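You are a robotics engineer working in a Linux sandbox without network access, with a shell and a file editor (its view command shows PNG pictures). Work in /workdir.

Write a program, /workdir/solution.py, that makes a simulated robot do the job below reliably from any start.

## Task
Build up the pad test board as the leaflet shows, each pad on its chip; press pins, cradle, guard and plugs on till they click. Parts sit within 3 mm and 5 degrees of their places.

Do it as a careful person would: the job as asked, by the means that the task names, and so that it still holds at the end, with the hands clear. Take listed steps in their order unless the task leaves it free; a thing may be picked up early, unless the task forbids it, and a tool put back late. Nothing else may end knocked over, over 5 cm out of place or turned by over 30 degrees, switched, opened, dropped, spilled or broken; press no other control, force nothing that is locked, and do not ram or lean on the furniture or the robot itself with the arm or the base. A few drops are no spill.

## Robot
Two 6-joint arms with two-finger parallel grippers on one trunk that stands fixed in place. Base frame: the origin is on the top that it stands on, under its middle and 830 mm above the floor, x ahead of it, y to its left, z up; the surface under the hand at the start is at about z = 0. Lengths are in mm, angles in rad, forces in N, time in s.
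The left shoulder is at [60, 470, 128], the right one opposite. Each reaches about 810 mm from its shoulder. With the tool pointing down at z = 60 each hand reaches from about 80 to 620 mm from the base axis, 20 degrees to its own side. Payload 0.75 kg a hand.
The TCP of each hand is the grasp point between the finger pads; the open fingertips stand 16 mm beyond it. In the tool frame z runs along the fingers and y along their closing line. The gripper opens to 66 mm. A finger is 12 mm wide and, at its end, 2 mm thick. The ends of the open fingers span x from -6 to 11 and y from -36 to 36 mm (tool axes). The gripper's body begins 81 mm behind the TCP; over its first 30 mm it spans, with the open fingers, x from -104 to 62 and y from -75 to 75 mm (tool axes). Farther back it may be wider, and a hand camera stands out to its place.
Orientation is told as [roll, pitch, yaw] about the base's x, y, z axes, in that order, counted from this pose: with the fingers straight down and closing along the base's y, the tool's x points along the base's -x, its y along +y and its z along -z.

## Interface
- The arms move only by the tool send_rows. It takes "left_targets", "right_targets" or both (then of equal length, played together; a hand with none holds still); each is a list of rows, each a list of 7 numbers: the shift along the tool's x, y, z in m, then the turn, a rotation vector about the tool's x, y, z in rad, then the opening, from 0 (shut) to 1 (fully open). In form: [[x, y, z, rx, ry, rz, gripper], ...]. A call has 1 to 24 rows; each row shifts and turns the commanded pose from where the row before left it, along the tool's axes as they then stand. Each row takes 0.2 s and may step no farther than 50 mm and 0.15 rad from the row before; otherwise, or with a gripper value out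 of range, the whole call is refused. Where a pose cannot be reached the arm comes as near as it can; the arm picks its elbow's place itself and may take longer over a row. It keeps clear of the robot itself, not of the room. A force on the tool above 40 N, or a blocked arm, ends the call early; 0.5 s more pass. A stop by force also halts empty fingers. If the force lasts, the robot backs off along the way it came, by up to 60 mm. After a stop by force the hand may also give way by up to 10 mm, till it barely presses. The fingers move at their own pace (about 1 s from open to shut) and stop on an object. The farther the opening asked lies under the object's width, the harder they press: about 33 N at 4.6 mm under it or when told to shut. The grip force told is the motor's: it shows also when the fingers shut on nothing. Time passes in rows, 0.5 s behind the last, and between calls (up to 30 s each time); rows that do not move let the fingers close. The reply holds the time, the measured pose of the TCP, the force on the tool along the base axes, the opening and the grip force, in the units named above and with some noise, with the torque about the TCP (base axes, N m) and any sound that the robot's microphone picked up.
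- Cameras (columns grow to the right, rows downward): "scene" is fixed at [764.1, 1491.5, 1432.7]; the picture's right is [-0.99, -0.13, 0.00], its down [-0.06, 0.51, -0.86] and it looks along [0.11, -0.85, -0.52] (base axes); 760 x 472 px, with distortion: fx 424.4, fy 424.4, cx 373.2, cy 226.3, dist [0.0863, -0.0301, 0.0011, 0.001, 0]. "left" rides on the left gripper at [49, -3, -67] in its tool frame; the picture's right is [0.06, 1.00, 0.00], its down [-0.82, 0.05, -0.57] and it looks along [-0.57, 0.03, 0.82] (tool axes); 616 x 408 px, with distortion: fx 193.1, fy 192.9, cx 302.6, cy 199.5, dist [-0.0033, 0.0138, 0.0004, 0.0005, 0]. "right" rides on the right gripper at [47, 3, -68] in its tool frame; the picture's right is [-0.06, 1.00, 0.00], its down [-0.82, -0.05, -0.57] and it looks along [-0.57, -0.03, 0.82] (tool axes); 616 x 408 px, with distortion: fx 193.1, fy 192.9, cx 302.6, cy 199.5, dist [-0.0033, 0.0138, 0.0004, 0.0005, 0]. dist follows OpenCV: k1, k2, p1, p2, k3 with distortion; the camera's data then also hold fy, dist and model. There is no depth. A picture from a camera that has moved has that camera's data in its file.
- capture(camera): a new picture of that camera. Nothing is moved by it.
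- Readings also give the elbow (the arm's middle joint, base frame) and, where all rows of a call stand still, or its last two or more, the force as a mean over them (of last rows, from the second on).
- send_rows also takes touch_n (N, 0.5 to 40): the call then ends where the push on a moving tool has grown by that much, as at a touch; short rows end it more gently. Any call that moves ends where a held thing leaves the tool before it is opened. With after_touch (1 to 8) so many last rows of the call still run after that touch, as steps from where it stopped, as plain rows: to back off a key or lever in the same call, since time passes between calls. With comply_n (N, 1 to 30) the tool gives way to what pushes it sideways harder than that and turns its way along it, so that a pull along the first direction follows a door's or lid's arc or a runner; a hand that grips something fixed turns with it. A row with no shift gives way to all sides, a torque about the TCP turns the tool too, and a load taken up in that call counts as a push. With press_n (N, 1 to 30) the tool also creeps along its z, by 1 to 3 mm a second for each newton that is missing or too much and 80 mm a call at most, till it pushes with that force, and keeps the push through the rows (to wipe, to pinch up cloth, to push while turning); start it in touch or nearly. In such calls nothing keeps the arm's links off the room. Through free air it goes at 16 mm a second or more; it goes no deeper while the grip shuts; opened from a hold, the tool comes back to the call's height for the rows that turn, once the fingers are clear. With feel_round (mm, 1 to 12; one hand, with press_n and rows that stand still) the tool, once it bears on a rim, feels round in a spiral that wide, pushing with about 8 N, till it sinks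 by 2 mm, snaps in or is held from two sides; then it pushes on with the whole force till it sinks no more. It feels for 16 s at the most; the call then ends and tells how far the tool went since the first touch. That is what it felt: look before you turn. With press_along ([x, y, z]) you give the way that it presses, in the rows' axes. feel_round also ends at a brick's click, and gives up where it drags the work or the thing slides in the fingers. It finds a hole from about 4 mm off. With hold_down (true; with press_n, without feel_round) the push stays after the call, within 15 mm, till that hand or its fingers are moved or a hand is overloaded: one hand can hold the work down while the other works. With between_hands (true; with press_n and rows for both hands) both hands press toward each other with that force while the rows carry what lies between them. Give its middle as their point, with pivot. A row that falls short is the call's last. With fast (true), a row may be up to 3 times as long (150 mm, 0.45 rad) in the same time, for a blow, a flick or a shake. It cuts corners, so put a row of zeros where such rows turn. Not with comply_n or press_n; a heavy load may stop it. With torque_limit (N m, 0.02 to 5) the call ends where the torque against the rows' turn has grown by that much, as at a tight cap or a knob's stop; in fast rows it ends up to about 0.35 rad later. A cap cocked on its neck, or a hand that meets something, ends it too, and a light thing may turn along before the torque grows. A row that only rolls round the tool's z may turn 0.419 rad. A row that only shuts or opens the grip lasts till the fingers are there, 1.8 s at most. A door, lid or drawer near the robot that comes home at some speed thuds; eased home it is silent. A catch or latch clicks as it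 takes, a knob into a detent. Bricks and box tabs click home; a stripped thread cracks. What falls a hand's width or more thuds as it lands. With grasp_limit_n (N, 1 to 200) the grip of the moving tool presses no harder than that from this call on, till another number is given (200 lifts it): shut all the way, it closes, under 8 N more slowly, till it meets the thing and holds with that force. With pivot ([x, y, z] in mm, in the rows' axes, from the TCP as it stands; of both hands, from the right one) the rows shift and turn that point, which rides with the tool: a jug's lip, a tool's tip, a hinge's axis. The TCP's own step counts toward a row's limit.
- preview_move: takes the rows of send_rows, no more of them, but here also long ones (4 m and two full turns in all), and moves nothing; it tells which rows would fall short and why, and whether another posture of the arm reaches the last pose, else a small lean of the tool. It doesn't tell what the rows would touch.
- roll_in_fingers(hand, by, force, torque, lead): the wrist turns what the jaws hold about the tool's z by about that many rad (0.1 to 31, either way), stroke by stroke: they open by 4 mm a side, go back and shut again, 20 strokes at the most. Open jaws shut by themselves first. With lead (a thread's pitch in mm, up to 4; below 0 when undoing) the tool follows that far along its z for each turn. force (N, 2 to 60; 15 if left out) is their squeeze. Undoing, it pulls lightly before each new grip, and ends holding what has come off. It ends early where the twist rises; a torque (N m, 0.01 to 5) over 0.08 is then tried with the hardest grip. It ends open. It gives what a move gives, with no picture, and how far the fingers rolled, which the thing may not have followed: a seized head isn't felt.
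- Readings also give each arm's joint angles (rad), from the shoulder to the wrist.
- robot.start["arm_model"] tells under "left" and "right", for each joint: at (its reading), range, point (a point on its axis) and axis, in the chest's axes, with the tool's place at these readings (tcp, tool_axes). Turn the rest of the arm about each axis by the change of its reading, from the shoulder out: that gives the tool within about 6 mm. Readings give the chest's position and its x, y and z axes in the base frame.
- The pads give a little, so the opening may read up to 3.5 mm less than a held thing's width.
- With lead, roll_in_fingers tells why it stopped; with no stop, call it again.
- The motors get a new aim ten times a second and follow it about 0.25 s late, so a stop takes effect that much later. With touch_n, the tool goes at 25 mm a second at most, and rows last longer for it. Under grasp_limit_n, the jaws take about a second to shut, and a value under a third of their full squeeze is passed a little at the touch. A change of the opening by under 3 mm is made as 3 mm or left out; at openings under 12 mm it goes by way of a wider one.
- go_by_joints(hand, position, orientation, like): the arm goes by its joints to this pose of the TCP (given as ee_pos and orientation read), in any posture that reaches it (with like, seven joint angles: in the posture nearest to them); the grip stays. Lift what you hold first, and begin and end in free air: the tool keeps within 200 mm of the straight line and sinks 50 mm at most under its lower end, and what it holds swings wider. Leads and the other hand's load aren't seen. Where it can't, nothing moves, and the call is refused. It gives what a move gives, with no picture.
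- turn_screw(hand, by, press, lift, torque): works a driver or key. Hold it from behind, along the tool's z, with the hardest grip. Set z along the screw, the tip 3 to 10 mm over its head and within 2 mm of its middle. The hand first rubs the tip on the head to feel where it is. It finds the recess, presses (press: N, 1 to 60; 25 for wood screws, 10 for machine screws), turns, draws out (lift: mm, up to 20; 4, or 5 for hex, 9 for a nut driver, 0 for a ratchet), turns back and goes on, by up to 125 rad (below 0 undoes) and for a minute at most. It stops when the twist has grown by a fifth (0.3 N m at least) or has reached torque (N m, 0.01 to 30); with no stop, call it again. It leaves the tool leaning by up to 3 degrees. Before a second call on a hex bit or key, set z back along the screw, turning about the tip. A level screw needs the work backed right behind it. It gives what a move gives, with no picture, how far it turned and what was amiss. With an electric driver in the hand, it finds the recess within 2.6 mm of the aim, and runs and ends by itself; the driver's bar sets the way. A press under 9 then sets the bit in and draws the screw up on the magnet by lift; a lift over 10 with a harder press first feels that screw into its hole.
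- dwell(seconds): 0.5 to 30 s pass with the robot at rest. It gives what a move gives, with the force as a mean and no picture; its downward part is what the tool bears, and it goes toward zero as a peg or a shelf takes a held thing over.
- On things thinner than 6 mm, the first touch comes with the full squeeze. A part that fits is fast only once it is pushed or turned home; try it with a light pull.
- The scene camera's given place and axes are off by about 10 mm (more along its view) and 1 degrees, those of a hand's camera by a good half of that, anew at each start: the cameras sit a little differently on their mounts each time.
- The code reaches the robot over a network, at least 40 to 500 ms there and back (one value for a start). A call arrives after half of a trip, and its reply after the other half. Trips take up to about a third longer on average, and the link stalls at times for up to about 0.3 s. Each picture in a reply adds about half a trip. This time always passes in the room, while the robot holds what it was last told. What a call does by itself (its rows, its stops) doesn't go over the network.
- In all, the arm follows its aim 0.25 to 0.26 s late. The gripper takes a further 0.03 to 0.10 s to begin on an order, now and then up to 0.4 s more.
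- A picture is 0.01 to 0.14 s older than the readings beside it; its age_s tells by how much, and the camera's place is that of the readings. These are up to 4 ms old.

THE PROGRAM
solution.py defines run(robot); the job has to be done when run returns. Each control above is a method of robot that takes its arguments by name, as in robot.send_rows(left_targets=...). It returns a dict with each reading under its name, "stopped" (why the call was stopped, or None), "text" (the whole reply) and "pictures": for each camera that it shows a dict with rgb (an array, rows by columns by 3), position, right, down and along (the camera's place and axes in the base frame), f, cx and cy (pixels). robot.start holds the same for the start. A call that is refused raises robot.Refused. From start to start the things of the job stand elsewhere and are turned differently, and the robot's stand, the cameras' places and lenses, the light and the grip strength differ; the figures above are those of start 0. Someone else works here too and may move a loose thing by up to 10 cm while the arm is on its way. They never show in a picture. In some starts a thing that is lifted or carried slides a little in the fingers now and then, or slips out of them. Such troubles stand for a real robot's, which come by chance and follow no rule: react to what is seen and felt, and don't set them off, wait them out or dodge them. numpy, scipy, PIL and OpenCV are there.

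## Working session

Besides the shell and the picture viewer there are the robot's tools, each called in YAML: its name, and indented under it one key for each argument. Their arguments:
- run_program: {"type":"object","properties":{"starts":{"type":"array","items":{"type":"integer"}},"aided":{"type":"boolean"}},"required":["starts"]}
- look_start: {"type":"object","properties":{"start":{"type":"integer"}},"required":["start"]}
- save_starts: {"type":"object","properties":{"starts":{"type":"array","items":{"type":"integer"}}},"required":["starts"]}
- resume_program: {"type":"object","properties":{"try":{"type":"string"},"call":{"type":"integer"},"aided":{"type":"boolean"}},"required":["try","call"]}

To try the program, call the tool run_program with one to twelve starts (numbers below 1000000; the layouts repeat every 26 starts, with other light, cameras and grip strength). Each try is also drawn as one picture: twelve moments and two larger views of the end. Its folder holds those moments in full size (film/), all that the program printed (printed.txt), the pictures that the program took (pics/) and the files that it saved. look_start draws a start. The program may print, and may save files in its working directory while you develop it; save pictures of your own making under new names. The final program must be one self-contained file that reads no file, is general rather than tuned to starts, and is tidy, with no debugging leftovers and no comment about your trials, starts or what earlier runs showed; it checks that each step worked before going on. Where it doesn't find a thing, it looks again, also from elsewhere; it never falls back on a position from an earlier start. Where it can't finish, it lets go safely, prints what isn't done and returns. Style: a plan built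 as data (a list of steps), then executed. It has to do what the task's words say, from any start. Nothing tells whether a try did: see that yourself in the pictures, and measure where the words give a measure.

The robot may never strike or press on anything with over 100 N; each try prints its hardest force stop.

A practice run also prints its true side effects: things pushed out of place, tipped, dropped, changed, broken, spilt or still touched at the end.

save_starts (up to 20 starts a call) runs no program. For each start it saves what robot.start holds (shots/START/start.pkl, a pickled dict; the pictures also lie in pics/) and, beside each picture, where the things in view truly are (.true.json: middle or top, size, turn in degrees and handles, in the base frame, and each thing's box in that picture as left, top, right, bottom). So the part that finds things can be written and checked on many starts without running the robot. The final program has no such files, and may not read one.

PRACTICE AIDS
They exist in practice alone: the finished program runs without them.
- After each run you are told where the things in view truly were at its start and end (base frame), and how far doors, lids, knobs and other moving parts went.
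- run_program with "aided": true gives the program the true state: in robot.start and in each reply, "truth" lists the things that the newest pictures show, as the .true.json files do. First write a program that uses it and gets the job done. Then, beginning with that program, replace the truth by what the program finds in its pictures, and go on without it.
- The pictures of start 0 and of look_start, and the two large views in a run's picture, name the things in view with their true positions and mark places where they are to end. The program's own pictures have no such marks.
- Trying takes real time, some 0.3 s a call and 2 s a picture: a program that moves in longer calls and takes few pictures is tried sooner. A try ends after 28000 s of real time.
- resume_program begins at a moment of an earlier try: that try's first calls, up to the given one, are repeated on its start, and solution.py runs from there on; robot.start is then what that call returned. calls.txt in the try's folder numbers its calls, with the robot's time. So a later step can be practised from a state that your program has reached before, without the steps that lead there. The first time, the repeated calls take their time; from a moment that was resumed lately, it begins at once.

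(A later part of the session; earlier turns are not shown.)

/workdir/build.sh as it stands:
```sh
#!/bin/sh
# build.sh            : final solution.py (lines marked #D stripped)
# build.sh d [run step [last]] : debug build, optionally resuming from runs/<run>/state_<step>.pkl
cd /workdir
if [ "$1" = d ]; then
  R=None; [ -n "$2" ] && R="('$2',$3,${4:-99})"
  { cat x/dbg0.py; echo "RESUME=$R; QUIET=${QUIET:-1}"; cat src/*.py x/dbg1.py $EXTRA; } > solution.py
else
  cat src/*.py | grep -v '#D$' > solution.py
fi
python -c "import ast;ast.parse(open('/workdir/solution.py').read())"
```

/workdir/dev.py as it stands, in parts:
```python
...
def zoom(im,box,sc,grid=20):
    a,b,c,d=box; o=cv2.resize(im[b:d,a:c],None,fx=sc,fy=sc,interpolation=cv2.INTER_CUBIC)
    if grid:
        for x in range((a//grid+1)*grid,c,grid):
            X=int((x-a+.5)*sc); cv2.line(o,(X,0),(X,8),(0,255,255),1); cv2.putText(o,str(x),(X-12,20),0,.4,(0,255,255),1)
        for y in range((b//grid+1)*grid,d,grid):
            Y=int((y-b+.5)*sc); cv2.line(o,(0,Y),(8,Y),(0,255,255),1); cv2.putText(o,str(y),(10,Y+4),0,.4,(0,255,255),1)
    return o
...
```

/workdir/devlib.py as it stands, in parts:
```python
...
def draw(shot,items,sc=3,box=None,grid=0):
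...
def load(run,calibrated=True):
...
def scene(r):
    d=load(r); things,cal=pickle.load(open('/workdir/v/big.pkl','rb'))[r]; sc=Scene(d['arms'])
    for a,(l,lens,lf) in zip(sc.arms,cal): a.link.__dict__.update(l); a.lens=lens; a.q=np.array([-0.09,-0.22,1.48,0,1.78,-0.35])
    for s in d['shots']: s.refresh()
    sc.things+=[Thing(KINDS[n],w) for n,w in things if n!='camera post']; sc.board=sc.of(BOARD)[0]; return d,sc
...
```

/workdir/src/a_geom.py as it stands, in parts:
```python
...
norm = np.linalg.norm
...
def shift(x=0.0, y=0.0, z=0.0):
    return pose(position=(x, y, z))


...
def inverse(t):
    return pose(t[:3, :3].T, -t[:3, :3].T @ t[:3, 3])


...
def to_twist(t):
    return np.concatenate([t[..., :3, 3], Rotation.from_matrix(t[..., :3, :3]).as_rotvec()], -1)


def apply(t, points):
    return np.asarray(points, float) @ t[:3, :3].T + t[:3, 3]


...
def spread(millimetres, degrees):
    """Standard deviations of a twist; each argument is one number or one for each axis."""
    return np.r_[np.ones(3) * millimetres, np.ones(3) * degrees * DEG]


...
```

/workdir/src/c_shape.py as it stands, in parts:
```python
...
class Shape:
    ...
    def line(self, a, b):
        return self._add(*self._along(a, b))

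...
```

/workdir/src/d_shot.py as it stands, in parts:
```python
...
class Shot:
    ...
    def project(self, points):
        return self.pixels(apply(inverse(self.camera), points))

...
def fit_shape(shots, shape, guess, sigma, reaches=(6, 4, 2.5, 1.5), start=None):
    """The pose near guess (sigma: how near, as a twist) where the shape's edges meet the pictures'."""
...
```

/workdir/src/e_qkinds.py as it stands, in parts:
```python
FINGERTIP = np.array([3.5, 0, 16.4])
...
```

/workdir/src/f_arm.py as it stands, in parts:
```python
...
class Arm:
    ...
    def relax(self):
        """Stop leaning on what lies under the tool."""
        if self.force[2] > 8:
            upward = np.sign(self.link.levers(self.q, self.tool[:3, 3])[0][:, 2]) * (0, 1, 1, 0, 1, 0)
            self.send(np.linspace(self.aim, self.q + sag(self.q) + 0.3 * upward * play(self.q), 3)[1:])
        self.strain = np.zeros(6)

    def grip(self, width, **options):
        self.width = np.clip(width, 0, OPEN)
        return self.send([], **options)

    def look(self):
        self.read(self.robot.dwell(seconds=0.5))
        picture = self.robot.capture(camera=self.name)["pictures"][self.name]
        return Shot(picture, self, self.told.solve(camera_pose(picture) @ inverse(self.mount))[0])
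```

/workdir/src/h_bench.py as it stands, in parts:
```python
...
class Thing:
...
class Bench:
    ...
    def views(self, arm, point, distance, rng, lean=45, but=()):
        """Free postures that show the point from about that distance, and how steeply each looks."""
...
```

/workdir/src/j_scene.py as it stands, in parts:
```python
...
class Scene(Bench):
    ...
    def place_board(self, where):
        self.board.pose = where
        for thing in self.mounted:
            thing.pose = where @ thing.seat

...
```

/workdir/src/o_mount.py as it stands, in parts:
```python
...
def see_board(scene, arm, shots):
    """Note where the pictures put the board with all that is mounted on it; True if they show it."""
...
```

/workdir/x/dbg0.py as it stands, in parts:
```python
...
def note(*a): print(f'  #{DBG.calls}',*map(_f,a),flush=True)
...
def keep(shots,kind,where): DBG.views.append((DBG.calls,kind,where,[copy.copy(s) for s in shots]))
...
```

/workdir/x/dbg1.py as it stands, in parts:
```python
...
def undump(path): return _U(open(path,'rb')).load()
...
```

```bash
cd /workdir; cut -c1-200 runs/043_start11/printed.txt | grep -v '^\.\.\.' | head -120
```

```text
== [0] find the board, the trays and the leaflet call 0 t=0
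  #136 ok 201s
== [1] make room for the arms call 136 t=243
  #152 aside 125 0.00 25
  #165 leaflet 0.58 595 [-4.07 -1.35 -0.01 -0.03 -0 0.41]
  #165 way 25 [1.27 -0.87 2.25 -0.21 1.22 -1.22]
  #170 gripped 2.70 [-0.4 3.6 -0.2]
  #179 set 2.70 [1.9 -0.8 -2.9] [-0.13 -4.89 0.7]
  #191 leaflet 0.46 685 [6.29 1 -0 -0.01 0 0.23]
  #193 ok 86s
== [2] find the parts call 193 t=391
  #297 heat sink [0.75]
  #297   truth heat sink [200 -155 24] err [-3.92 -0.61 0.64] tilt 0 
  #297 cradle [0.72 0.11]
  #297   truth cradle [574 73 18] err [-5.44 0.38 -0.68] tilt 7 
  #297 guard [0.68 0.24]
  #297   truth guard [715 211 13] err [-6.28 1.41 0.69] tilt 9 
  #297 fan [0.6 0.6 0.08 0.06 0.03 0.01]
  #306  closer 0.64
  #306   truth fan [438 154 16] err [-5.01 0.66 -1.55] tilt 5 
  #312  closer 0.75
  #312   truth fan [575 340 19] err [-6.3 0.52 0.51] tilt 0 
  #312 blue pad [0.78 0.31 0.27 0.23]
  #312   truth blue pad [216 -230 19] err [-2.69 0.28 0.46] tilt 1 
  #312 yellow pad [0.84 0.76 0.58 0.3]
  #312   truth yellow pad [315 46 20] err [32 262 2] tilt 3 !!!
  #312 pink pad [0.77 0.42 0.26 0.21]
  #312   truth pink pad [280 -216 18] err [-2.96 -0.11 0.13] tilt 2 
  #312 red plug [0.73 0.26 0.26 0.25 0.22]
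  #312   truth red plug [486 130 14] err [-5.59 -0.53 0.07] tilt 90 
  #312 orange plug [0.65 0.39 0.35 0.34 0.27]
  #312   truth orange plug [629 269 15] err [-5.85 0.98 0.81] tilt 91 
  #312 pin [0.76 0.65 0.61 0.53 0.4 0.39 0.34 0.3]
  #312   truth pin [244 -84 14] err [-4.21 0.61 -0.1] tilt 84 
  #312   truth pin [169 -109 14] err [-4.8 -1.25 0.05] tilt 85 
  #321  closer 0.18
  #327  closer 0.28
  #336  closer 0.51
  #336   truth pin [362 -4.85 25] err [114 80 11] tilt 92 !!!
  #345  closer 0.28
  #351  closer 0.65
  #351   truth pin [87 -228 8.87] err [-2.81 -0.6 -0.13] tilt 95 
  #351 white plug [0.7 0.48 0.47 0.43 0.42]
  #351   truth white plug [383 244 7.95] err [-6.17 -0.81 1.95] tilt 88 
  #351 ok 315s
== [3] lay the blue pad on its chip call 351 t=705
  #353 move blue pad Move right 2.54 True
  #361 approach blue pad [0.78]
  #361   truth blue pad [216 -230 19] err [-2.96 0.48 -0.18] tilt 2 
  #361 then Move 2.55 True
  #368 at -0.25 [0.21 -0.21 0.44] 31.80 36 [0 -2.9 0.5]
  #369 shut 23.20
  #378 held 0.95 89 [-1.07 0 2.08 0.06 0.31 0.13] [-1.19 0.03 1.3]
  #378 board 0.67 567 [-0.56 -0.14 -0.27 0.16 -0.28 0.21]
  #381 over True [0.27 0.86 0.76]
  #383 held 0.95 88 [-1.03 -0.05 2.04 0.17 0.33 -0.15] [-1.15 -0.02 1.25]
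  #383 board 0.77 276 [-0.27 -0.02 -0.14 0.03 0.24 -0.09]
  #387 over True [-0.19 0.06 0.43]
  #387 in 0 0 [-0.19 0.06 1.73]
  #396 board 0.72 1117 [0.49 -0.22 -0.19 -0.22 -0.14 -0.02]
  #396 mounted 0.83 217 [-0.86 -1.28 0.02 0 -0 0.33]
  #396 ok 43s
== [4] lay the pink pad on its chip call 396 t=788
  #398 move pink pad Move right 0.77 True
  #406 approach pink pad [0.9]
  #406   truth pink pad [280 -216 18] err [-2.64 -0.46 0.35] tilt 4 
  #406 then Move 0.77 True
  #416 at -0.48 [-0.09 0.27 0.46] 6.17 36 [-2.7 -2.4 1]
  #417 shut 23.10
  #426 held 0.76 89 [0.29 0.36 0.12 0.26 -3.81 -1] [0.3 0.36 0.09]
  #426 board 0.63 704 [-0.03 0.21 0.62 0.46 -0.03 -0.12]
  #434 over True [0.37 -0.32 0.83]
  #436 held 0.84 90 [-0.93 -0.2 3.23 0.82 -6.8 -1.39] [-0.25 -0.11 0.84]
  #436 board 0.65 426 [-0.34 -0.1 -0.57 -0.26 0.33 0.07]
  #450 over False [-0.21 0.6 1.52]
  #450 in 0 0 [-0.21 0.6 2.82]
  #459 board 0.67 1254 [0.27 -0.17 -0.22 -0.28 -0 -0.02]
  #459 mounted 0.41 211 [-0.81 -0.86 0.02 -0.01 0 0.76]
  #459 ok 61s
== [5] lay the yellow pad on its chip call 459 t=862
  #461 move yellow pad Move left 4.19 True
  #469 approach yellow pad [0.64]
  #469   truth yellow pad [318 47 25] err [-30 23 -5.08] tilt 13 !!!
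  #469 then Move 1.22 True
  #474 at 0.64 [0.48 0.38 -0.59] 4.54 36 [0.1 -0.5 6.4]
  #475 shut 26.00
lay the yellow pad on its chip: the yellow pad isn't between the fingers
  #496 yellow pad [0.39 0.28 0.26 0.22 0.12]
  #505  closer 0.56
  #505   truth yellow pad [319 47 29] err [-31 24 -0.63] tilt 12 !!!
  #507 move yellow pad Move left 0.03 True
  #516 approach yellow pad [0.69]
  #516   truth yellow pad [317 48 29] err [-33 25 -1.08] tilt 6 !!!
  #516 then Move 0.06 True
  #524 at -0.71 [0.21 0.18 0.71] 3.70 36 [-5.1 6.3 -1.7]
  #525 shut 0.00
lay the yellow pad on its chip: the yellow pad isn't between the fingers
  #547 yellow pad [0.57 0.31 0.28 0.24]
  #556  closer 0.69
  #556   truth yellow pad [321 48 31] err [-29 25 0.77] tilt 5 !!!
  #558 move yellow pad Move left 0.16 True
  #567 approach yellow pad [0.73]
  #567   truth yellow pad [316 48 25] err [-34 25 -5.4] tilt 8 !!!
  #567 then Move 0.18 True
  #572 at -0.37 [0.15 -0.2 0.33] 16.33 36 [-1.1 0 4.2]
  #573 shut 26.00
lay the yellow pad on its chip: the yellow pad isn't between the fingers
  #594 yellow pad [0.51 0.28 0.26 0.19 0.03]
  #603  closer 0.55
  #603   truth yellow pad [319 46 27] err [-31 23 -3.09] tilt 11 !!!
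  #605 move yellow pad Move left 0.27 True
  #614 approach yellow pad [0.5 0.13]
  #614   truth yellow pad [318 46 33] err [-32 23 2.67] tilt 5 !!!
  #614 then Move 0.38 True
  #621 at 0.45 [0.36 -0.66 -0.37] 6.49 36 [4.2 -7.7 1.7]
  #622 shut 0.00
lay the yellow pad on its chip: the yellow pad isn't between the fingers
  #643 yellow pad [0.55 0.34 0.25 0.21 0.18]
  #652  closer 0.59
  #652   truth yellow pad [319 47 29] err [-31 24 -0.93] tilt 12 !!!
```

```bash
cd /workdir && cut -c1-230 runs/043_start23/printed.txt | grep -v '^\.\.\.' | awk '/== \[2\]/{p=1} p' | grep -v "truth.*err \[.*tilt [0-9]* $" | grep -v "held\|board 0\|over True" | head -70
```

```text
== [2] find the parts call 192 t=467
  #294 heat sink [0.82]
  #294 cradle [0.86 0.38]
  #294 guard [0.86]
  #294 fan [0.65 0.64 0.05 0.03 0.01 0]
  #294 blue pad [0.78 0.33 0.32 0.25 0.09]
  #294 yellow pad [0.92 0.6 0.4 0.36]
  #294 pink pad [0.84 0.47 0.25 0.03]
  #294 red plug [0.57 0.54 0.42 0.42 0.29]
  #304  closer 0.11
  #310  closer 0.45
  #310   truth red plug [449 19 18] err [-37 -265 4.49] tilt 89 !!!
  #310 orange plug [0.65 0.58 0.51 0.48 0.46]
  #310 pin [0.76 0.72 0.68 0.64 0.48 0.45 0.33 0.31]
  #310 white plug [0.56 0.52 0.49 0.46 0.45]
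  #316  closer 0.63
  #316 ok 282s
== [3] lay the blue pad on its chip call 316 t=775
  #318 move blue pad Move right 1.04 True
  #325 approach blue pad [0.85]
  #325 then Move 1.06 True
  #332 at 0.33 [0.03 -0.55 -0.37] 24.80 36 [1.2 1.7 5.6]
  #333 shut 23.10
  #363 in 0 0 [-0 0.12 1.17]
  #372 mounted 0.73 224 [-0.31 -0.1 -0 0 -0.05 0.02]
  #372 ok 56s
== [4] lay the pink pad on its chip call 372 t=869
  #374 move pink pad Move left 1.01 True
  #382 approach pink pad [0.87]
  #382 then Move 1.11 True
  #389 at -0.36 [0.56 -0.6 0.14] 24.53 36 [-5 11 -3.8]
  #390 shut 23.10
  #418 over False [1.21 0.86 0.18]
  #418 in 0 0 [1.21 0.86 1.48]
  #427 mounted 0.71 215 [-0 1.73 0.02 -0.01 -0.05 -0.97]
  #427 ok 68s
== [5] lay the yellow pad on its chip call 427 t=963
  #429 move yellow pad Move left 1.67 True
  #437 approach yellow pad [0.89]
  #437 then Move 1.91 True
  #442 at -0.04 [0.03 -0.43 0.08] 33.78 36 [-2.8 12 1.7]
  #443 shut 23.10
  #471 over False [0.56 -0.64 2.12]
  #471 in 0 0 [0.56 -0.64 3.42]
  #481 mounted 0.77 208 [-1.05 -0.97 0 0.01 0.01 -0.41]
  #481 ok 59s
== [6] set the heat sink on the pads call 481 t=1053
  #483 move heat sink Move left 1.11 True
  #491 approach heat sink [0.78]
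  #491 then Move 1.17 True
  #497 at 0.45 [0.01 -0.5 -0.47] 16.28 62 [8.4 -16 2.2]
  #498 shut 49.70
  #508 TEXT left left hand out of reach, approached as far as the arm can: row 14 (row 14: joint 6 at its end (1 is at the shoulder); sho
  #508 over False [67 31 145]
  #510 TEXT left left hand out of reach, approached as far as the arm can: row 9 (row 9: joint 6 at its end (1 is at the shoulder); short
  #510 over False [-25 -21 500]
  #511 TEXT left left hand out of reach, approached as far as the arm can: row 19 (row 19: joint 4 at its end (1 is at the shoulder); sho
  #511 in 0 810.58 [-194 89 811]
  #512 TEXT left left hand out of reach, approached as far as the arm can: row 8 (row 8: joint 4 at its end (1 is at the shoulder); short
  #513 TEXT left left hand out of reach, approached as far as the arm can: row 5 (row 5: joint 4 at its end (1 is at the shoulder); short
  #513 over False [-181 71 664]
  #516 TEXT left left hand out of reach, approached as far as the arm can: row 13 (row 13: joint 6 at its end (1 is at the shoulder); sho
  #516 over False [-503 142 540]
  #517 TEXT left left hand out of reach, approached as far as the arm can: row 1 (row 1: joint 6 at its end (1 is at the shoulder); short
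  #517 in 1 552.13 [-498 140 552]
  #519 TEXT left left hand out of reach, approached as far as the arm can: row 24 (row 24: joint 6 at its end (1 is at the shoulder); sho
  #520 TEXT left left hand out of reach, approached as far as the arm can: row 1 (row 1: joint 6 at its end (1 is at the shoulder); short
  #520 over False [-412 114 445]
  #521 TEXT left left hand out of reach, approached as far as the arm can: row 1 (row 1: joint 6 at its end (1 is at the shoulder); short
  #521 over False [-402 112 445]
```

```bash
cd /workdir && cut -c1-200 runs/043_start14/printed.txt | grep -v '^\.\.\.' | awk '/== \[6\]/{p=1} p' | grep -v "truth.*err \[.*tilt [0-9]* $" | head -150
```

```text
== [6] set the heat sink on the pads call 444 t=726
  #446 move heat sink Move left 0.06 True
  #453 approach heat sink [0.78 0.23]
  #453 then Move 0.06 True
  #459 at 0.31 [-0.16 0.34 -0.31] 0.64 62 [1.8 -1.1 6.2]
  #460 shut 49.50
  #468 held 0.81 687 [-1.09 0.15 0.53 -0.07 0.66 -0.09] [-0.95 0.17 0.29]
  #468 board 0.64 500 [0.27 -0.59 -0.63 -0.93 0.23 -0.45]
  #472 over True [0.06 0.18 0.59]
  #479 over True [-0.17 0.14 -0.05]
  #481 in 0 12.85 [0.34 -0.5 13]
  #486 over True [0.11 -0.34 -0.62]
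  #491 over True [-0.02 0.18 -0.41]
  #495 in 1 13.09 [0.08 -0.12 13]
  #499 over True [0.43 -0.53 0.47]
  #511 over True [0.14 0.2 0.46]
  #519 in 2 0.55 [1.08 0.24 0.55]
  #529 board 0.74 735 [0.02 0.44 0.31 0.32 -0.71 0.53]
  #529 mounted 0.75 1613 [0.29 0.3 -0 0.16 -0.03 0.19]
  #529 ok 75s
== [7] press the first pin in call 529 t=829
  #531 move pin Move left 0.73 True
  #539 approach pin [0.67 0.34 0.16 0.05]
  #539 then Move 0.79 True
  #555 at 0.71 [0.24 0.3 -0.67] 25.01 25 [14 -11 3]
  #556 shut 12.40
  #565 held 0.52 59 [2.21 0.34 -1.17 0.3 -3.59 -0] [2.12 0.34 -1.17]
  #565 board 0.72 1151 [-0.05 0.25 1.1 0.22 0.24 -0.15]
  #572 over True [0.36 0.39 0.35]
  #574 held 0.53 56 [2.39 0.19 -1.16 0.08 -3.89 -0.01] [2.3 0.18 -1.15]
  #574 board 0.73 497 [-0.25 0.12 0.39 0.27 -0.18 0.17]
  #577 over True [-0.02 -0.18 0.66]
  #585 in 0 3.11 [-1.59 0.01 3.11]
  #589 TEXT left heard: snap
  #589 pushed -0.87 1 [-6.9 3.9 13] [-1.16 -0.21 -0.87]
  #599 board 0.75 1088 [-0.05 0.29 -0.34 -0.19 0.15 -0.09]
  #599 mounted 0.47 169 [1.37 -0.51 0.01 0.02 -0.02 -0]
  #599 ok 72s
== [8] press the second pin in call 599 t=922
  #601 move pin Move left 1.33 True
  #609 approach pin [0.7 0.16 0 0]
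  #609 then Move 1.66 True
  #617 at -0.25 [-0.57 0.09 0.03] 23.21 25 [-3.9 -0.4 1.3]
  #618 shut 12.40
  #627 held 0.61 63 [3.83 0.35 -1.43 0.25 -2.05 -0] [1.93 0.26 -1.36]
  #627 board 0.69 610 [-0.33 -0.04 -0.62 0.05 0.22 0.49]
  #631 over True [0.27 -0.66 0.18]
  #633 held 0.65 62 [4.64 0.47 -1.4 0.41 -2.43 0] [2.3 0.36 -1.32]
  #633 board 0.63 531 [0.25 -0.39 0.53 0.3 0.01 -0.07]
  #646 over True [-0.21 0.02 0.16]
  #651 in 0 13.89 [0.23 -0.85 14]
  #658 over True [0.02 -0.12 0.52]
  #660 held 0.63 62 [4.68 0.35 -1.39 0.36 -2.4 -0] [2.29 0.23 -1.3]
  #660 board 0.65 517 [0.19 -0.13 0.16 -0.05 0.01 0.13]
  #663 over True [0.09 -0.1 0.09]
  #667 in 1 14.07 [0.62 -0.63 14]
  #672 over True [0.18 -0.74 0.16]
  #686 over False [-0.37 0.38 -1.86]
  #689 in 2 13.83 [0.42 -0.74 14]
  #695 over True [0.04 -0.3 0.84]
  #706 over True [-0.23 -0.24 0.24]
  #711 in 3 13.88 [0.32 -1.03 14]
  #715 over True [0.48 0.27 -0.95]
  #722 over True [0.04 0.33 -0.49]
  #726 in 4 13.92 [0.42 -1.13 14]
  #731 over True [0.1 0.66 -0.09]
  #745 over False [-1 1.57 -1.27]
  #749 in 5 13.98 [-0.21 -1.07 14]
  #753 over True [0.61 0.4 0.74]
  #767 over False [-0.38 -0.06 -0.5]
  #771 in 6 14.01 [0.17 1.12 14]
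  #775 over True [-0.28 0.03 0.14]
  #789 over False [-0.17 2.62 -1.9]
  #792 in 7 13.91 [0.64 0.54 14]
  #796 over True [-0.46 0.77 0.78]
  #810 over False [-0.11 0.34 -1.72]
  #819 in 8 3.54 [0.44 -0.46 3.54]
  #825 TEXT left heard: snap
  #825 pushed -1.06 1 [0.8 5.7 12] [-0.27 0.23 -1.06]
  #835 board 0.69 775 [-0.1 -0.12 -0.17 -0.06 -0.04 -0.15]
  #835 mounted 0.70 169 [-0.03 0.82 -0.03 -0.02 -0.02 0]
  #835 ok 245s
== [9] press the third pin in call 835 t=1184
  #838 move pin Move left 3.59 False
  #846 approach pin [0.69 0.28 0 0]
  #846 then Move 3.59 False
  #853 at 0.04 [0.46 0.56 0.07] 13.82 25 [-1 1.3 3.5]
  #854 shut 12.40
  #867 move pin Move left 0.70 True
  #877 approach pin [0.62 0.35 0.06 0.04]
  #877 then Move 0.73 True
  #894 at 1.17 [0.81 0.13 -0.84] 40.38 25 [-3.7 -6.6 2.2]
  #895 shut 12.40
  #906 held 0.65 61 [4.46 0.34 -2.48 0.48 -5.08 0.01] [3.33 0.29 -2.14]
  #906 board 0.72 1101 [0.01 0.1 -0.27 -0.07 0.14 -0.33]
  #907 TEXT left left hand out of reach, approached as far as the arm can: row 4 (row 4: joint 5 at its end (1 is at the shoulder); short
  #907 over False [-0.22 7.32 4.28]
  #909 held 0.62 61 [4.61 -0.15 -2.25 -0.19 -5.78 -0.03] [3.6 -0.2 -1.95]
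  #909 board 0.68 594 [0.42 0.33 0.51 0.19 -0.22 -0.15]
  #910 TEXT left left hand out of reach, approached as far as the arm can: row 1 (row 1: joint 5 at its end (1 is at the shoulder); short
  #910 over False [0.29 7.35 7.34]
  #911 TEXT left left hand out of reach, approached as far as the arm can: row 1 (row 1: joint 5 at its end (1 is at the shoulder); short
  #911 in 0 22.92 [1.27 7.9 23]
  #917 TEXT left left hand out of reach, approached as far as the arm can: row 1 (row 1: joint 6 at its end (1 is at the shoulder); short
  #917 over False [64 54 -13]
  #919 held 0.38 57 [0.43 -0.54 -1.29 -0.52 -0.47 -0.06] [0.07 -0.55 -1.18]
  #919 board 0.74 222 [-1.73 -0.15 -1.13 -0.44 0.44 0.19]
  #920 TEXT left left hand out of reach, approached as far as the arm can: row 1 (row 1: joint 6 at its end (1 is at the shoulder); short
  #920 over False [65 51 -5.52]
  #921 TEXT left left hand out of reach, approached as far as the arm can: row 1 (row 1: joint 6 at its end (1 is at the shoulder); short
  #921 in 1 10.23 [64 51 10]
  #922 TEXT left left hand out of reach, approached as far as the arm can: row 1 (row 1: joint 6 at its end (1 is at the shoulder); short
  #922 pushed 10.32 0 [13 -23 -1] [64 51 10]
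  #927 board 0.76 158 [0.97 0.12 0.22 -0.4 -0.69 0.58]
  #927 mounted 0.12 78 [-1.28 1.71 -0 -0 0 0]
press the third pin in: the pin doesn't sit right
  #930 move pin Move right 0.00 True
  #938 approach pin [0.28 0.15 0.1 0.06]
press the third pin in: the pin isn't where it was
  #942 move pin Push left 6.51 False
  #949 approach pin [0.27 0.18 0.07 0.05]
press the third pin in: the pin isn't where it was
  #965 pin [0.66 0.33 0.29 0.25 0.25 0.24]
  #971  closer 0.66
  #977  closer 0.30
  #983  closer 0.08
  #989  closer 0.18
  #995  closer 0.11
  #996 move pin Move left 0.64 True
  #1003 approach pin [0.72 0.13 0 0]
  #1003 then Move 0.65 True
  #1015 at 1.88 [1.22 -0.07 -1.44] 44.90 25 [1.2 -2.2 3.2]
  #1016 shut 12.40
  #1025 held 0.46 55 [2.52 -0.17 0.81 -0.12 -3.09 0] [2.24 -0.19 0.92]
  #1025 board 0.67 1329 [-0.02 0.43 0.81 1.27 0.08 -0.06]
  #1027 over True [-0.23 0.2 -0.86]
  #1029 held 0.49 56 [1.34 0.8 0.78 1.06 -1.89 0.03] [1.38 0.8 0.76]
  #1029 board 0.67 647 [-0.18 -0.21 0.02 -0.29 -0.02 0]
  #1036 over True [-0.23 -0.02 0.06]
  #1040 in 0 12.81 [0.5 -1.03 13]
  #1044 over True [0.08 0.33 -0.36]
  #1046 held 0.56 53 [3.75 -0.17 1.09 0.16 -5.17 -0.01] [3.54 -0.18 1.17]
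  #1046 board 0.66 646 [0.01 0.1 -0.06 0.12 0.07 0.07]
  #1060 over False [-0.16 0.52 -0.21]
  #1065 in 1 12.83 [0.68 -0.73 13]
  #1070 over True [0.2 -0.66 0.87]
  #1084 over False [-0.11 -0.16 -0.17]
  #1090 in 2 12.98 [0.09 -0.63 13]
  #1097 over True [0.13 -0.77 0.86]
  #1105 over True [-0 0.2 0.01]
```

```bash
cd /workdir && sed -n '905,908p' runs/043_start14/calls.txt | cut -c1-400; ls runs/043_start14 | head -30; cut -c1-170 runs/043_start2/printed.txt | grep -v '^\.\.\.' | awk '/== \[2\]/{p=1} p' | grep -v "truth.*err \[.*tilt [0-9]* $" | grep -v "over True\|board 0" | head -130
```

```text
905 1316.7 s dwell
906 1316.8 s capture
907 1318.5 s send_rows
908 1319.5 s dwell
calls.txt
film
film.png
pics
printed.txt
solution.py
state_0.pkl
state_1.pkl
state_18.pkl
state_19.pkl
state_2.pkl
state_3.pkl
state_4.pkl
state_5.pkl
state_6.pkl
state_7.pkl
state_8.pkl
state_9.pkl
state_end.pkl
trace.txt
views.pkl
== [2] find the parts call 135 t=273
  #238 heat sink [0.87]
  #238 cradle [0.77]
  #238 guard [0.57 0.16 0.15]
  #244  closer 0.78
  #244 fan [0.6 0.55 0.31 0.29 0.24 0.23]
  #250  closer 0.68
  #256  closer 0.57
  #256 blue pad [0.82 0.33 0.31 0.28]
  #256 yellow pad [0.91 0.71 0.62 0.3]
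  #256 pink pad [0.81 0.29 0.29 0]
  #256 red plug [0.59 0.35 0.24 0.24 0.22]
  #262  closer 0.55
  #262 orange plug [0.64 0.52 0.48 0.42 0.41]
  #262 pin [0.71 0.63 0.54 0.51 0.51 0.33 0.33 0.32]
  #262   truth pin [371 410 6.48] err [7.99 -4.37 0.48] tilt 84 !!!
  #271  closer 0.76
  #277  closer 0.21
  #283  closer 0.09
  #289  closer 0.54
  #289 white plug [0.58 0.54 0.53 0.51 0.5]
  #298  closer 0.56
  #298 ok 347s
== [3] lay the blue pad on its chip call 298 t=675
  #300 move blue pad Move left 0.09 True
  #308 approach blue pad [0.83]
  #308 then Move 0.09 True
  #314 at 0.39 [-0.61 0.23 -0.38] 0.46 36 [0 -0.6 5.8]
  #315 shut 23.20
  #324 held 0.82 92 [0.11 0.03 -0.44 0.29 -1.06 -0.07] [-0.04 0.01 -0.18]
  #331 held 0.77 94 [-2.55 -0.43 3.08 0.35 -5.48 -0.04] [-1.51 -0.26 1.2]
  #342 in 0 0 [-0.08 -0.33 1.71]
  #352 mounted 0.86 250 [2.49 -3.11 -0 -0.01 -0.01 -0.21]
lay the blue pad on its chip: the blue pad doesn't sit right
  #355 move blue pad Move left 0.17 True
  #363 approach blue pad [0.84]
  #363 then Move 0.08 True
  #370 at -0.62 [0.65 -0.37 0.61] 1.58 36 [-2.5 7.1 0.5]
  #371 shut 23.20
  #379 held 0.79 92 [0.46 0.06 -1.37 0.51 -0.63 -0.34] [-0.05 -0.02 -0.52]
  #384 held 0.81 93 [-1.63 -0.06 1.26 0.33 -7.4 -0.46] [-1.13 0.02 0.39]
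  #398 over False [-0.02 -0.81 0.8]
  #398 in 0 0 [-0.02 -0.81 2.1]
  #407 mounted 0.87 211 [2.35 -1.56 0.02 -0.01 -0.03 0.69]
lay the blue pad on its chip: the blue pad doesn't sit right
  #410 move blue pad Move left 0.08 True
  #418 approach blue pad [0.91]
  #418 then Move 0.08 True
  #424 at 0.20 [0.5 -0.15 -0.22] 2.51 36 [2.9 -6.1 3.2]
  #425 shut 23.20
  #433 held 0.80 89 [-0.87 0.02 0.74 -0.21 5.11 -0.42] [-0.52 0.08 0.15]
  #440 held 0.93 89 [-0.38 -0.12 0.85 -0.48 -0.38 -0.39] [-0.02 -0.07 0.25]
  #449 in 0 0 [-0 -0.34 1.31]
  #458 mounted 0.90 225 [0.24 -1.54 0.01 0 -0.02 0.58]
  #458 ok 147s
== [4] lay the pink pad on its chip call 458 t=901
  #460 move pink pad Move left 0.20 True
  #468 approach pink pad [0.78]
  #468 then Move 0.20 True
  #473 at 0.18 [0.08 0.11 -0.18] 3.28 36 [-0.7 2.5 4.4]
  #474 shut 23.20
  #482 held 0.70 87 [-0.88 0.04 1.35 0.64 4.98 -0.65] [-0.31 0.13 0.39]
  #489 held 0.79 90 [-0.12 -0.05 -0.78 0.98 -6.39 -0.57] [-0.27 -0.07 -0.51]
  #497 in 0 0 [0.07 -0.13 1.22]
  #507 mounted 0.72 239 [0.09 -2.57 0.02 0 -0.01 1.72]
lay the pink pad on its chip: the pink pad doesn't sit right
  #510 move pink pad Move left 0.29 True
  #518 approach pink pad [0.72]
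  #518 then Move 0.26 True
  #525 at 0.62 [-0.47 0.3 -0.71] 8.80 36 [0.2 -0.8 4]
  #526 shut 16.60
lay the pink pad on its chip: the pink pad isn't between the fingers
  #547 pink pad [0.75 0.3 0.27]
  #549 move pink pad Move right 0.19 True
  #557 approach pink pad [0.83]
  #557 then Move 0.27 True
  #566 at 0.56 [0.47 0.01 -0.55] 2.05 36 [-4.3 -11 -2.4]
  #567 shut 23.20
  #568 STOPPED right stopped in row 5 (right hand): the held thing left the tool; the commanded pose is now the measured one [0.8 1.3 0.9]
lay the pink pad on its chip: the pink pad slipped out of the fingers
  #591 pink pad [0.71 0.28 0.27 0.21]
  #593 move pink pad Move right 0.20 True
  #602 approach pink pad [0.84]
  #602 then Move 0.21 True
  #608 at -0.13 [0.42 0.6 0.04] 7.30 36 [-1.5 -6.6 2.4]
  #609 shut 23.40
  #617 held 0.69 83 [0.75 0.09 0.03 0.58 3.7 -1.13] [0.64 0.1 0.23]
  #623 held 0.73 83 [0.21 0.21 1.08 0.87 4.18 -1.79] [0.42 0.21 0.68]
  #637 over False [0.08 0.27 0.95]
  #637 in 0 0 [0.08 0.27 2.25]
  #647 mounted 0.58 213 [-0.03 -1.25 0.01 -0.01 -0.02 1.55]
  #647 ok 216s
== [5] lay the yellow pad on its chip call 647 t=1236
  #649 move yellow pad Move left 0.11 True
  #657 approach yellow pad [0.86]
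  #657   truth yellow pad [208 335 20] err [7.75 -3.27 0.13] tilt 6 !!!
  #657 then Move 0.25 True
  #663 at -0.58 [0.07 0.01 0.58] 2.40 36 [-1.8 1.3 5.3]
  #664 shut 23.20
  #673 held 0.92 96 [-0.54 0.2 -0.99 0.22 4.6 0.14] [-0.75 0.16 -0.47]
  #678 held 0.91 95 [-0.72 0.03 -0.69 0.26 5.05 0.09] [-0.84 0 -0.38]
  #686 in 0 0 [-0.08 -0.12 1.03]
  #695 mounted 0.75 234 [0.12 0.02 0.05 -0.02 -0.02 -0.24]
  #695 ok 49s
== [6] set the heat sink on the pads call 695 t=1310
  #697 move heat sink Move left 0.09 True
  #704 approach heat sink [0.76]
  #704 then Move 0.09 True
  #710 at 0.57 [-0.39 0.27 -0.52] 8.26 62 [-0.5 -0.8 6.3]
  #711 shut 49.50
  #719 held 0.76 665 [-0.44 0.01 -6.21 -0.04 -0.07 -0.03] [-0.5 -0 -6.12]
  #742 in 0 -0.21 [1.01 0.08 -0.21]
  #751 mounted 0.83 1561 [0.57 -0.68 0.33 -0 -0.03 -0.1]
  #751 ok 61s
== [7] press the first pin in call 751 t=1390
  #753 move pin Move left 0.73 True
  #761 approach pin [0.76 0.3 0.13]
  #761 then Move 0.76 True
  #768 at -0.64 [0.35 0.38 0.79] 18.36 25 [-1.7 2 4.2]
  #769 shut 12.40
  #778 held 0.60 59 [5.24 0.07 0.09 0.04 -6.92 -0] [4.21 -0.01 0.1]
  #782 held 0.68 59 [4.57 0.06 -0.58 0.41 -5.35 0.02] [3.41 -0.03 -0.56]
  #796 TEXT left heard: snap
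  #796 in 0 0.01 [0.13 -1.32 0.01]
  #806 mounted 0.57 168 [0.87 0.83 0.01 -0.02 0.02 0]
  #806 ok 69s
== [8] press the second pin in call 806 t=1480
  #808 move pin Move right 1.15 True
  #816 approach pin [0.57 0.15 0.14 0.05]
  #816   truth pin [193 174 11] err [6.72 -2.9 -3.44] tilt 82 !!!
```

```bash
cd /workdir && cat > vv.py <<'E'
from devlib import *
# usage: vv.py run call [call...]  -> v/vv.png   (raw and fitted crops)
V=undump(glob.glob(f'runs/{sys.argv[1]}*/views.pkl')[0]); T=[]
for call,kind,where,shots in V:
    if str(call) in sys.argv[2:]:
        for s in shots[-int(os.environ.get('N',1)):]:
            c=s.project(apply(where,kind.middle)); d=norm(s.camera[:3,3]-apply(where,kind.middle)); h=int(np.clip(max(kind.size)*float(os.environ.get('Z',.8))*193/d+10,30,200))
            box=(int(np.clip(c[0]-h,0,616-2*h)),int(np.clip(c[1]-h,0,408-2*h))); box=(*box,box[0]+2*h,box[1]+2*h)
            s.blockers=[]; s.rgb=(255*(s.rgb/255)**float(os.environ.get('G',1))).astype(np.uint8)
            T.append(np.vstack([cv2.resize(zoom(s.rgb,box,4,0),(330,330)),cv2.resize(draw(s,[(kind.shape,where)],330/(2*h) ,box),(330,330))]))
cv2.imwrite('v/vv.png',np.hstack(T)[...,::-1])
E
Z=1.2 python vv.py 043_start2/ 2>/dev/null; sed -i "s#runs/{sys.argv\[1\]}\*/views#runs/{sys.argv[1]}/views#" vv.py; Z=1.2 python vv.py 043_start2 324 331 352 384 407
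```

```text
(no output)
```

View /workdir/v/vv.png

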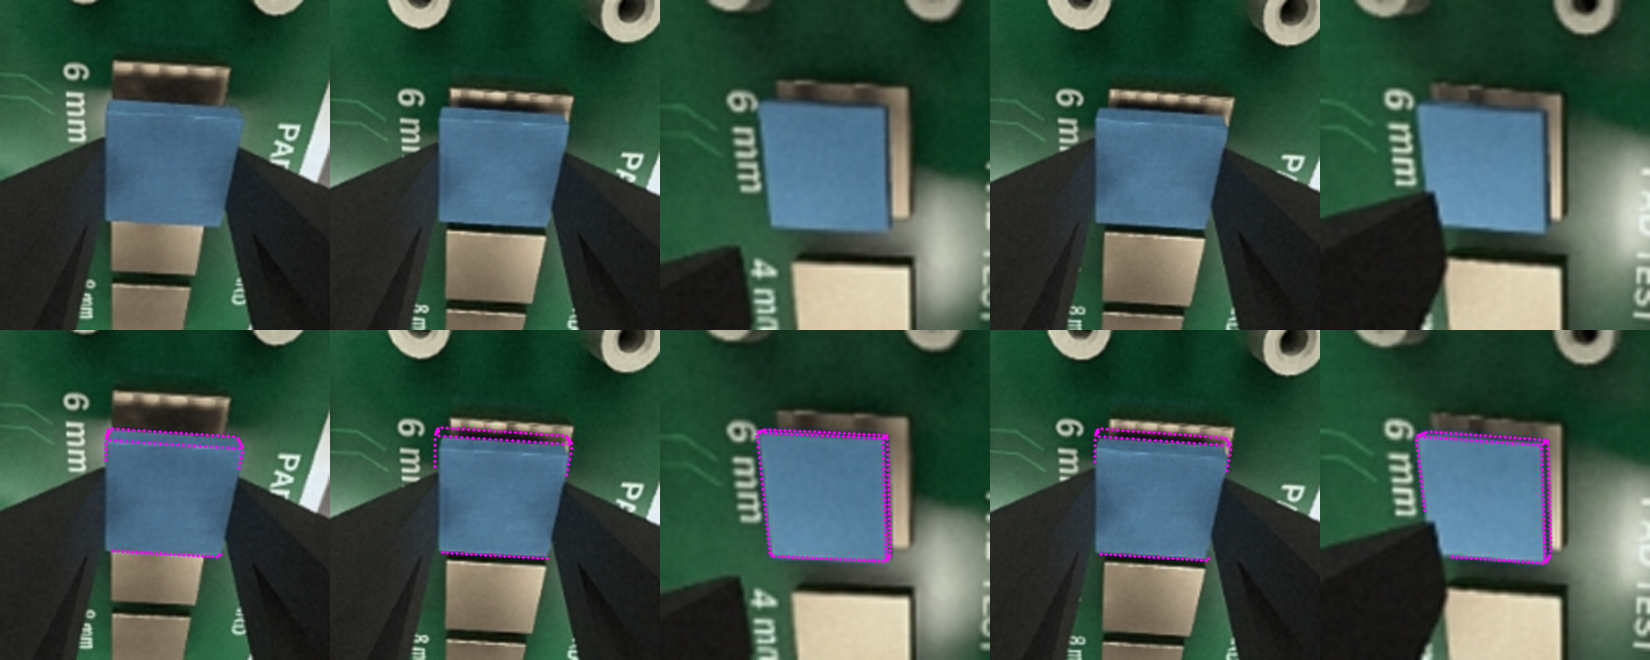

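```bash
cd /workdir && grep -E "^  #(324|331|342|352|379|384|398|407|489|497|507) " runs/043_start2/printed.txt | cut -c1-150; grep -E "^#(33[0-9]|34[0-3]) " runs/043_start2/trace.txt | cut -c1-150; cat > x/e1.py <<'E'
def release(scene, arm, where):
    thing = Thing(arm.load.kind, where)
    def peek(tag):
        s=arm.look(); keep([s],thing.kind,where); b=scene.board.pose; see_board(scene,arm,[s]); d=to_twist(inverse(b)@scene.board.pose); scene.place_board(b)
        s.blockers=[]
        f=fit_shape([s],thing.kind.shape,where,spread((3,3,1),(.1,.1,3)),(5,4,2.5,1.5))
        note('PEEK',tag,'pad-where',to_twist(inverse(where)@f.pose)[:3],f.score,'tool',apply(inverse(where)@s.tool,FINGERTIP),'ydir',(inverse(where)@s.tool)[:3,1],arm.opening)
    peek('before')
    arm.relax()
    arm.grip(arm.opening + 7, grasp_limit_n=200)
    arm.load = None
    peek('open')
    scene.things.append(thing)
    arm.line(shift(z=22) @ arm.tool, 5)
    peek('up')
    return thing
E
EXTRA=x/e1.py ./build.sh d 043_start2 3 5
```

```text
  #324 held 0.82 92 [0.11 0.03 -0.44 0.29 -1.06 -0.07] [-0.04 0.01 -0.18]
  #324 board 0.79 783 [0.84 -0.22 0.23 -0.22 -0.14 0.07]
  #331 held 0.77 94 [-2.55 -0.43 3.08 0.35 -5.48 -0.04] [-1.51 -0.26 1.2]
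  #331 board 0.81 419 [-0.08 0.3 0.16 0.06 0.15 -0.03]
  #342 over True [-0.08 -0.33 0.41]
  #342 in 0 0 [-0.08 -0.33 1.71]
  #352 board 0.78 1379 [-0.01 -0.32 -0.41 -0.2 -0.12 0.01]
  #352 mounted 0.86 250 [2.49 -3.11 -0 -0.01 -0.01 -0.21]
  #379 held 0.79 92 [0.46 0.06 -1.37 0.51 -0.63 -0.34] [-0.05 -0.02 -0.52]
  #379 board 0.78 784 [0 0.09 0.31 0.25 0.03 0.01]
  #384 held 0.81 93 [-1.63 -0.06 1.26 0.33 -7.4 -0.46] [-1.13 0.02 0.39]
  #384 board 0.81 433 [-0.13 0.14 0.18 0 0.07 -0]
  #398 over False [-0.02 -0.81 0.8]
  #398 in 0 0 [-0.02 -0.81 2.1]
  #407 board 0.80 1335 [0.12 -0.31 -0.44 -0.22 -0.13 0.03]
  #407 mounted 0.87 211 [2.35 -1.56 0.02 -0.01 -0.03 0.69]
  #489 held 0.79 90 [-0.12 -0.05 -0.78 0.98 -6.39 -0.57] [-0.27 -0.07 -0.51]
  #489 board 0.64 447 [-0.2 0.08 0.21 1.01 -0.02 0.46]
  #497 over True [0.07 -0.13 -0.08]
  #497 in 0 0 [0.07 -0.13 1.22]
  #507 board 0.71 1490 [0.02 -0.08 -0.28 -0.69 -0.03 -0.41]
  #507 mounted 0.72 239 [0.09 -2.57 0.02 0 -0.01 1.72]
#331 settle [-0.72 0.75 6.07] [4.88 -0.27 -0.04] [1.18 1.93 5.66 -3.19 -0.92 3.83] [2 -6 1.5]
#332 settle [1.74 2.46 1.73] [0.34 0.01 -0.42] [5.34 23 -6.27 -2.45 3.37 3.27] [-4.6 12 2.2]
#333 settle [1.86 2 1.64] [0.13 0.14 -0.41] [4.15 24 -4.41 2.39 -2.65 -1.02] [-4.9 13 4.9]
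#334 settle [1.64 1.27 1.44] [0.24 0.13 -0.41] [4.69 25 -5.72 0.1 0.02 -3.96] [-6.2 18 6.4]
#335 settle [2.12 0.36 1.57] [-0.14 0.35 0.01] [2.98 22 0.12 6.84 -8.82 -3.25] [-5.7 18 6.4]
#336 settle [2.04 -0.17 1.49] [-0.11 0.56 -0.08] [3.54 24 4.41 4.25 0.28 2.46] [-1.9 9.7 7.2]
#337 settle [1.63 -0.34 1.59] [-0.22 0.57 -0.08] [3.57 23 6.19 2.02 -2.6 -0.07] [1.4 2.2 8.9]
#338 settle [1.23 -0.44 1.6] [-0.22 0.57 -0.02] [3.36 24 4.84 1.22 -1.36 0.05] [1.3 3.9 10]
#339 settle [0.72 -0.65 1.3] [-0.22 0.57 -0.02] [2.86 24 4.67 0.58 -0.02 -1.07] [2.2 0.8 12]
#340 settle [0.35 -0.61 1.31] [-0.38 0.65 0.22] [1.9 23 5.53 3.05 -2.35 0.63] [0.7 3 10]
#341 settle [0.15 -0.49 0.92] [-0.48 0.77 0.12] [-0.17 23 4.31 3.56 -1.12 2.77] [-3.1 10 9.5]
#342 settle [-0.08 -0.33 0.41] [-0.72 0.68 0.1] [-0.5 22 6.07 1.35 -5.22 1.11] [-2.5 9.2 9.4]
```

resume_program:
  try: "runs/043_start2"
  call: 298
  aided: false

```text
start 2: the program ran to its end; ended at 1102 s after 297 calls; force stops 0; side effects: none; picture: runs/044_start2/film.png
truly, at the start (base frame, mm): pad test board middle [240.0, 20.0, 22.0], turned -90.0 degrees; gap pad middle [200.0, 273.0, 19.0], turned -90.0 degrees; gap pad middle [199.0, 208.0, 18.0], turned -90.0 degrees; gap pad middle [200.0, 338.0, 20.0], turned -90.0 degrees; heat sink middle [277.0, 273.0, 23.0], turned -90.0 degrees; cooling fan middle [272.0, -194.0, 18.0], turned 172.0 degrees; cooling fan middle [328.0, -131.0, 18.0], turned -58.0 degrees; push pin middle [302.0, 125.0, 6.0], turned 89.0 degrees; push pin middle [363.0, 414.0, 6.0], turned -54.0 degrees; push pin middle [153.0, 184.0, 12.0], turned 164.0 degrees; fan cradle middle [178.0, -151.0, 20.0], turned 41.0 degrees; fan guard middle [265.0, -380.0, 15.0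], turned 25.0 degrees; sensor plug middle [190.0, -327.0, 14.0], turned 28.0 degrees; sensor plug middle [259.0, -275.0, 14.0], turned 72.0 degrees; sensor plug middle [65.0, -228.0, 7.0], turned -154.0 degrees; test board leaflet middle [523.0, 110.0, 133.0], turned -90.0 degrees
truly, at the end (base frame, mm): pad test board middle [240.0, 20.0, 22.0], turned -90.0 degrees; gap pad middle [250.0, 56.0, 29.0], turned -90.0 degrees; gap pad middle [253.0, 20.0, 30.0], turned -89.0 degrees; gap pad middle [200.0, 338.0, 20.0], turned -90.0 degrees; heat sink middle [277.0, 273.0, 23.0], turned -90.0 degrees; cooling fan middle [272.0, -194.0, 18.0], turned 172.0 degrees; cooling fan middle [328.0, -131.0, 18.0], turned -58.0 degrees; push pin middle [302.0, 125.0, 6.0], turned 89.0 degrees; push pin middle [186.0, 177.0, 14.0], turned 147.0 degrees; push pin middle [363.0, 414.0, 6.0], turned -54.0 degrees; push pin middle [153.0, 184.0, 12.0], turned 163.0 degrees; fan cradle middle [178.0, -151.0, 20.0], turned 41.0 degrees; fan guard middle [265.0, -380.0, 15.0], turned 25.0 degrees; sensor plug middle [190.0, -327.0, 14.0], turned 28.0 degrees; sensor plug middle [259.0, -275.0, 14.0], turned 72.0 degrees; sensor plug middle [65.0, -228.0, 7.0], turned -154.0 degrees
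56 0.93] 0.63 tool [-3.04 -0.78 1.82] ydir [-0.02 1 -0.02] 23.10
  #585 board 0.64 539 [0.09 0.16 -0.15 -0.04 0.04 -0.03]
  #585 PEEK open pad-where [-1.24 -0.51 2.23] 0.64 tool [-3.01 -0.89 1.86] ydir [-0.02 1 -0.02] 30.10
  #588 board 0.65 573 [-0.07 0.05 0.22 -0.03 0.07 0.01]
  #588 PEEK up pad-where [-0.29 -0.7 1.09] 0.50 tool [-5.16 -0.25 17] ydir [-0.02 1 -0.02] 30.10
  #595 board 0.67 1516 [0.25 0.13 -0.04 0.29 -0.09 0.13]
  #595 mounted 0.59 213 [-0.03 -1.51 0.01 -0.02 -0.02 0.99]
  #595 ok 180s
...................................................................................................................................................................................................................................................................................................................................................................................................................................................................................................................................................................................................................................................................................................................................................................................................................................................................................................................................................................................................................................................................................................................................................................................................................................................................................................................................................................................................................................................................................................................................................................................................................................................................................................................................................................................................................................................................................................................................................................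...................................................................................................
```

```bash
cd /workdir && grep -E "PEEK|mounted|held|board|in 0|sit" runs/044_start2/printed.txt | cut -c1-150 | head -40; Z=1.2 python vv.py 044_start2 $(grep PEEK runs/044_start2/printed.txt | head -3 | sed 's/ *#\([0-9]*\).*/\1/')
```

```text
  #326 held 0.82 91 [0.71 0.09 0.4 0.76 -1.22 -0.51] [0.71 0.09 0.39]
  #326 board 0.77 785 [0.77 0.04 0.35 -0.14 -0.08 0.08]
  #334 held 0.81 91 [-1.26 -0.02 2.83 0.81 -7.98 -0.41] [-0.06 0.18 0.77]
  #334 board 0.80 431 [-0.11 -0.14 0.07 -0.02 0.05 -0.03]
  #348 in 0 0 [-0.12 0.29 1.91]
  #350 board 0.77 438 [0.13 0.39 -0.02 0.05 -0.01 0.04]
  #350 PEEK before pad-where [-1.38 -1.41 4.15] 0.43 tool [0.34 -1.77 2.33] ydir [-0.01 1 -0.02] 23.20
  #354 board 0.74 479 [0.09 0.04 -0.02 0 -0.05 0.01]
  #354 PEEK open pad-where [-1.7 -1.86 3.3] 0.75 tool [0.34 -2.41 3.25] ydir [-0.01 1 -0.02] 30.30
  #357 board 0.76 518 [0.06 -0.22 -0.15 -0.05 -0.13 -0.01]
  #357 PEEK up pad-where [-1.28 -1.11 2.35] 0.56 tool [-0.23 -2.43 23] ydir [-0.01 1 -0.03] 30.30
  #364 board 0.81 1367 [-0.11 -0 -0.36 -0.21 -0.07 0.04]
  #364 mounted 0.85 224 [0.32 -2.26 0 0 0 -0.4]
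lay the blue pad on its chip: the blue pad doesn't sit right
  #390 held 0.80 90 [-0.63 0.02 0.54 -0.18 4.48 0.11] [-0.38 0.06 0.12]
  #390 board 0.79 805 [0.19 -0.02 0.25 0.17 -0.01 -0.03]
  #395 held 0.93 87 [-0.47 0.01 0.86 -0.05 0.24 0.01] [-0.1 0.07 0.25]
  #395 board 0.80 401 [-0.06 0.14 0.2 0.09 0.14 0.02]
  #408 in 0 0 [-0.07 -0.23 1.77]
  #410 board 0.78 403 [0.04 -0.13 -0.13 0 -0.03 -0.02]
  #410 PEEK before pad-where [0.2 -2.08 1.05] 0.89 tool [-0.41 -2.01 1.78] ydir [0 1 0] 23.10
  #413 board 0.76 449 [0.16 -0.1 -0.11 -0 -0.05 0]
  #413 PEEK open pad-where [0.2 -2 0.08] 0.79 tool [-0.79 -2.17 1.88] ydir [0 1 0] 30.10
  #416 board 0.80 501 [0.17 -0.09 -0.04 -0.03 -0.2 0.04]
  #416 PEEK up pad-where [0.06 -2.05 0.24] 0.88 tool [-1.88 -2.36 24] ydir [0 1 0] 30.10
  #423 board 0.80 1375 [-0.16 -0.03 -0.53 -0.15 -0.19 0.08]
  #423 mounted 0.91 249 [0.08 -2.07 0.02 -0.01 -0.03 -0.59]
  #450 held 0.69 89 [0.16 0.13 -0.52 0.5 -0.27 -0.47] [-0.04 0.1 -0.18]
  #450 board 0.67 855 [0.26 -0.11 0.25 0.21 0.13 -0.04]
  #456 held 0.81 88 [-1.91 0.22 2.54 0.66 -3.3 -0.59] [-0.93 0.39 0.82]
  #456 board 0.62 444 [-0.32 0 0.54 0.69 0.09 0.37]
  #470 in 0 0 [-0.04 -0.31 1.99]
  #472 board 0.60 449 [-0.12 0.45 0.1 0.35 0.19 0.12]
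  #472 PEEK before pad-where [0.18 0.01 2.07] 0.64 tool [1.15 -1.81 1.88] ydir [-0.01 1 -0.01] 23.20
  #475 board 0.58 488 [0.07 0.12 -0.39 0.21 0.15 0.05]
  #475 PEEK open pad-where [-1.23 -1.8 2.93] 0.58 tool [0.56 -1.71 0.33] ydir [-0.01 1 -0.01] 30.10
  #478 board 0.65 546 [0.07 -0.21 -0.4 -0.48 -0.06 -0.28]
  #478 PEEK up pad-where [-1.67 -1.95 3.83] 0.38 tool [0.67 -1.63 23] ydir [-0.01 1 -0.01] 30.10
  #485 board 0.71 1363 [-0.04 -0.07 -0.51 -0.9 -0.18 -0.4]
  #485 mounted 0.86 239 [1.08 -2.9 0.01 0.01 -0 1.18]
```

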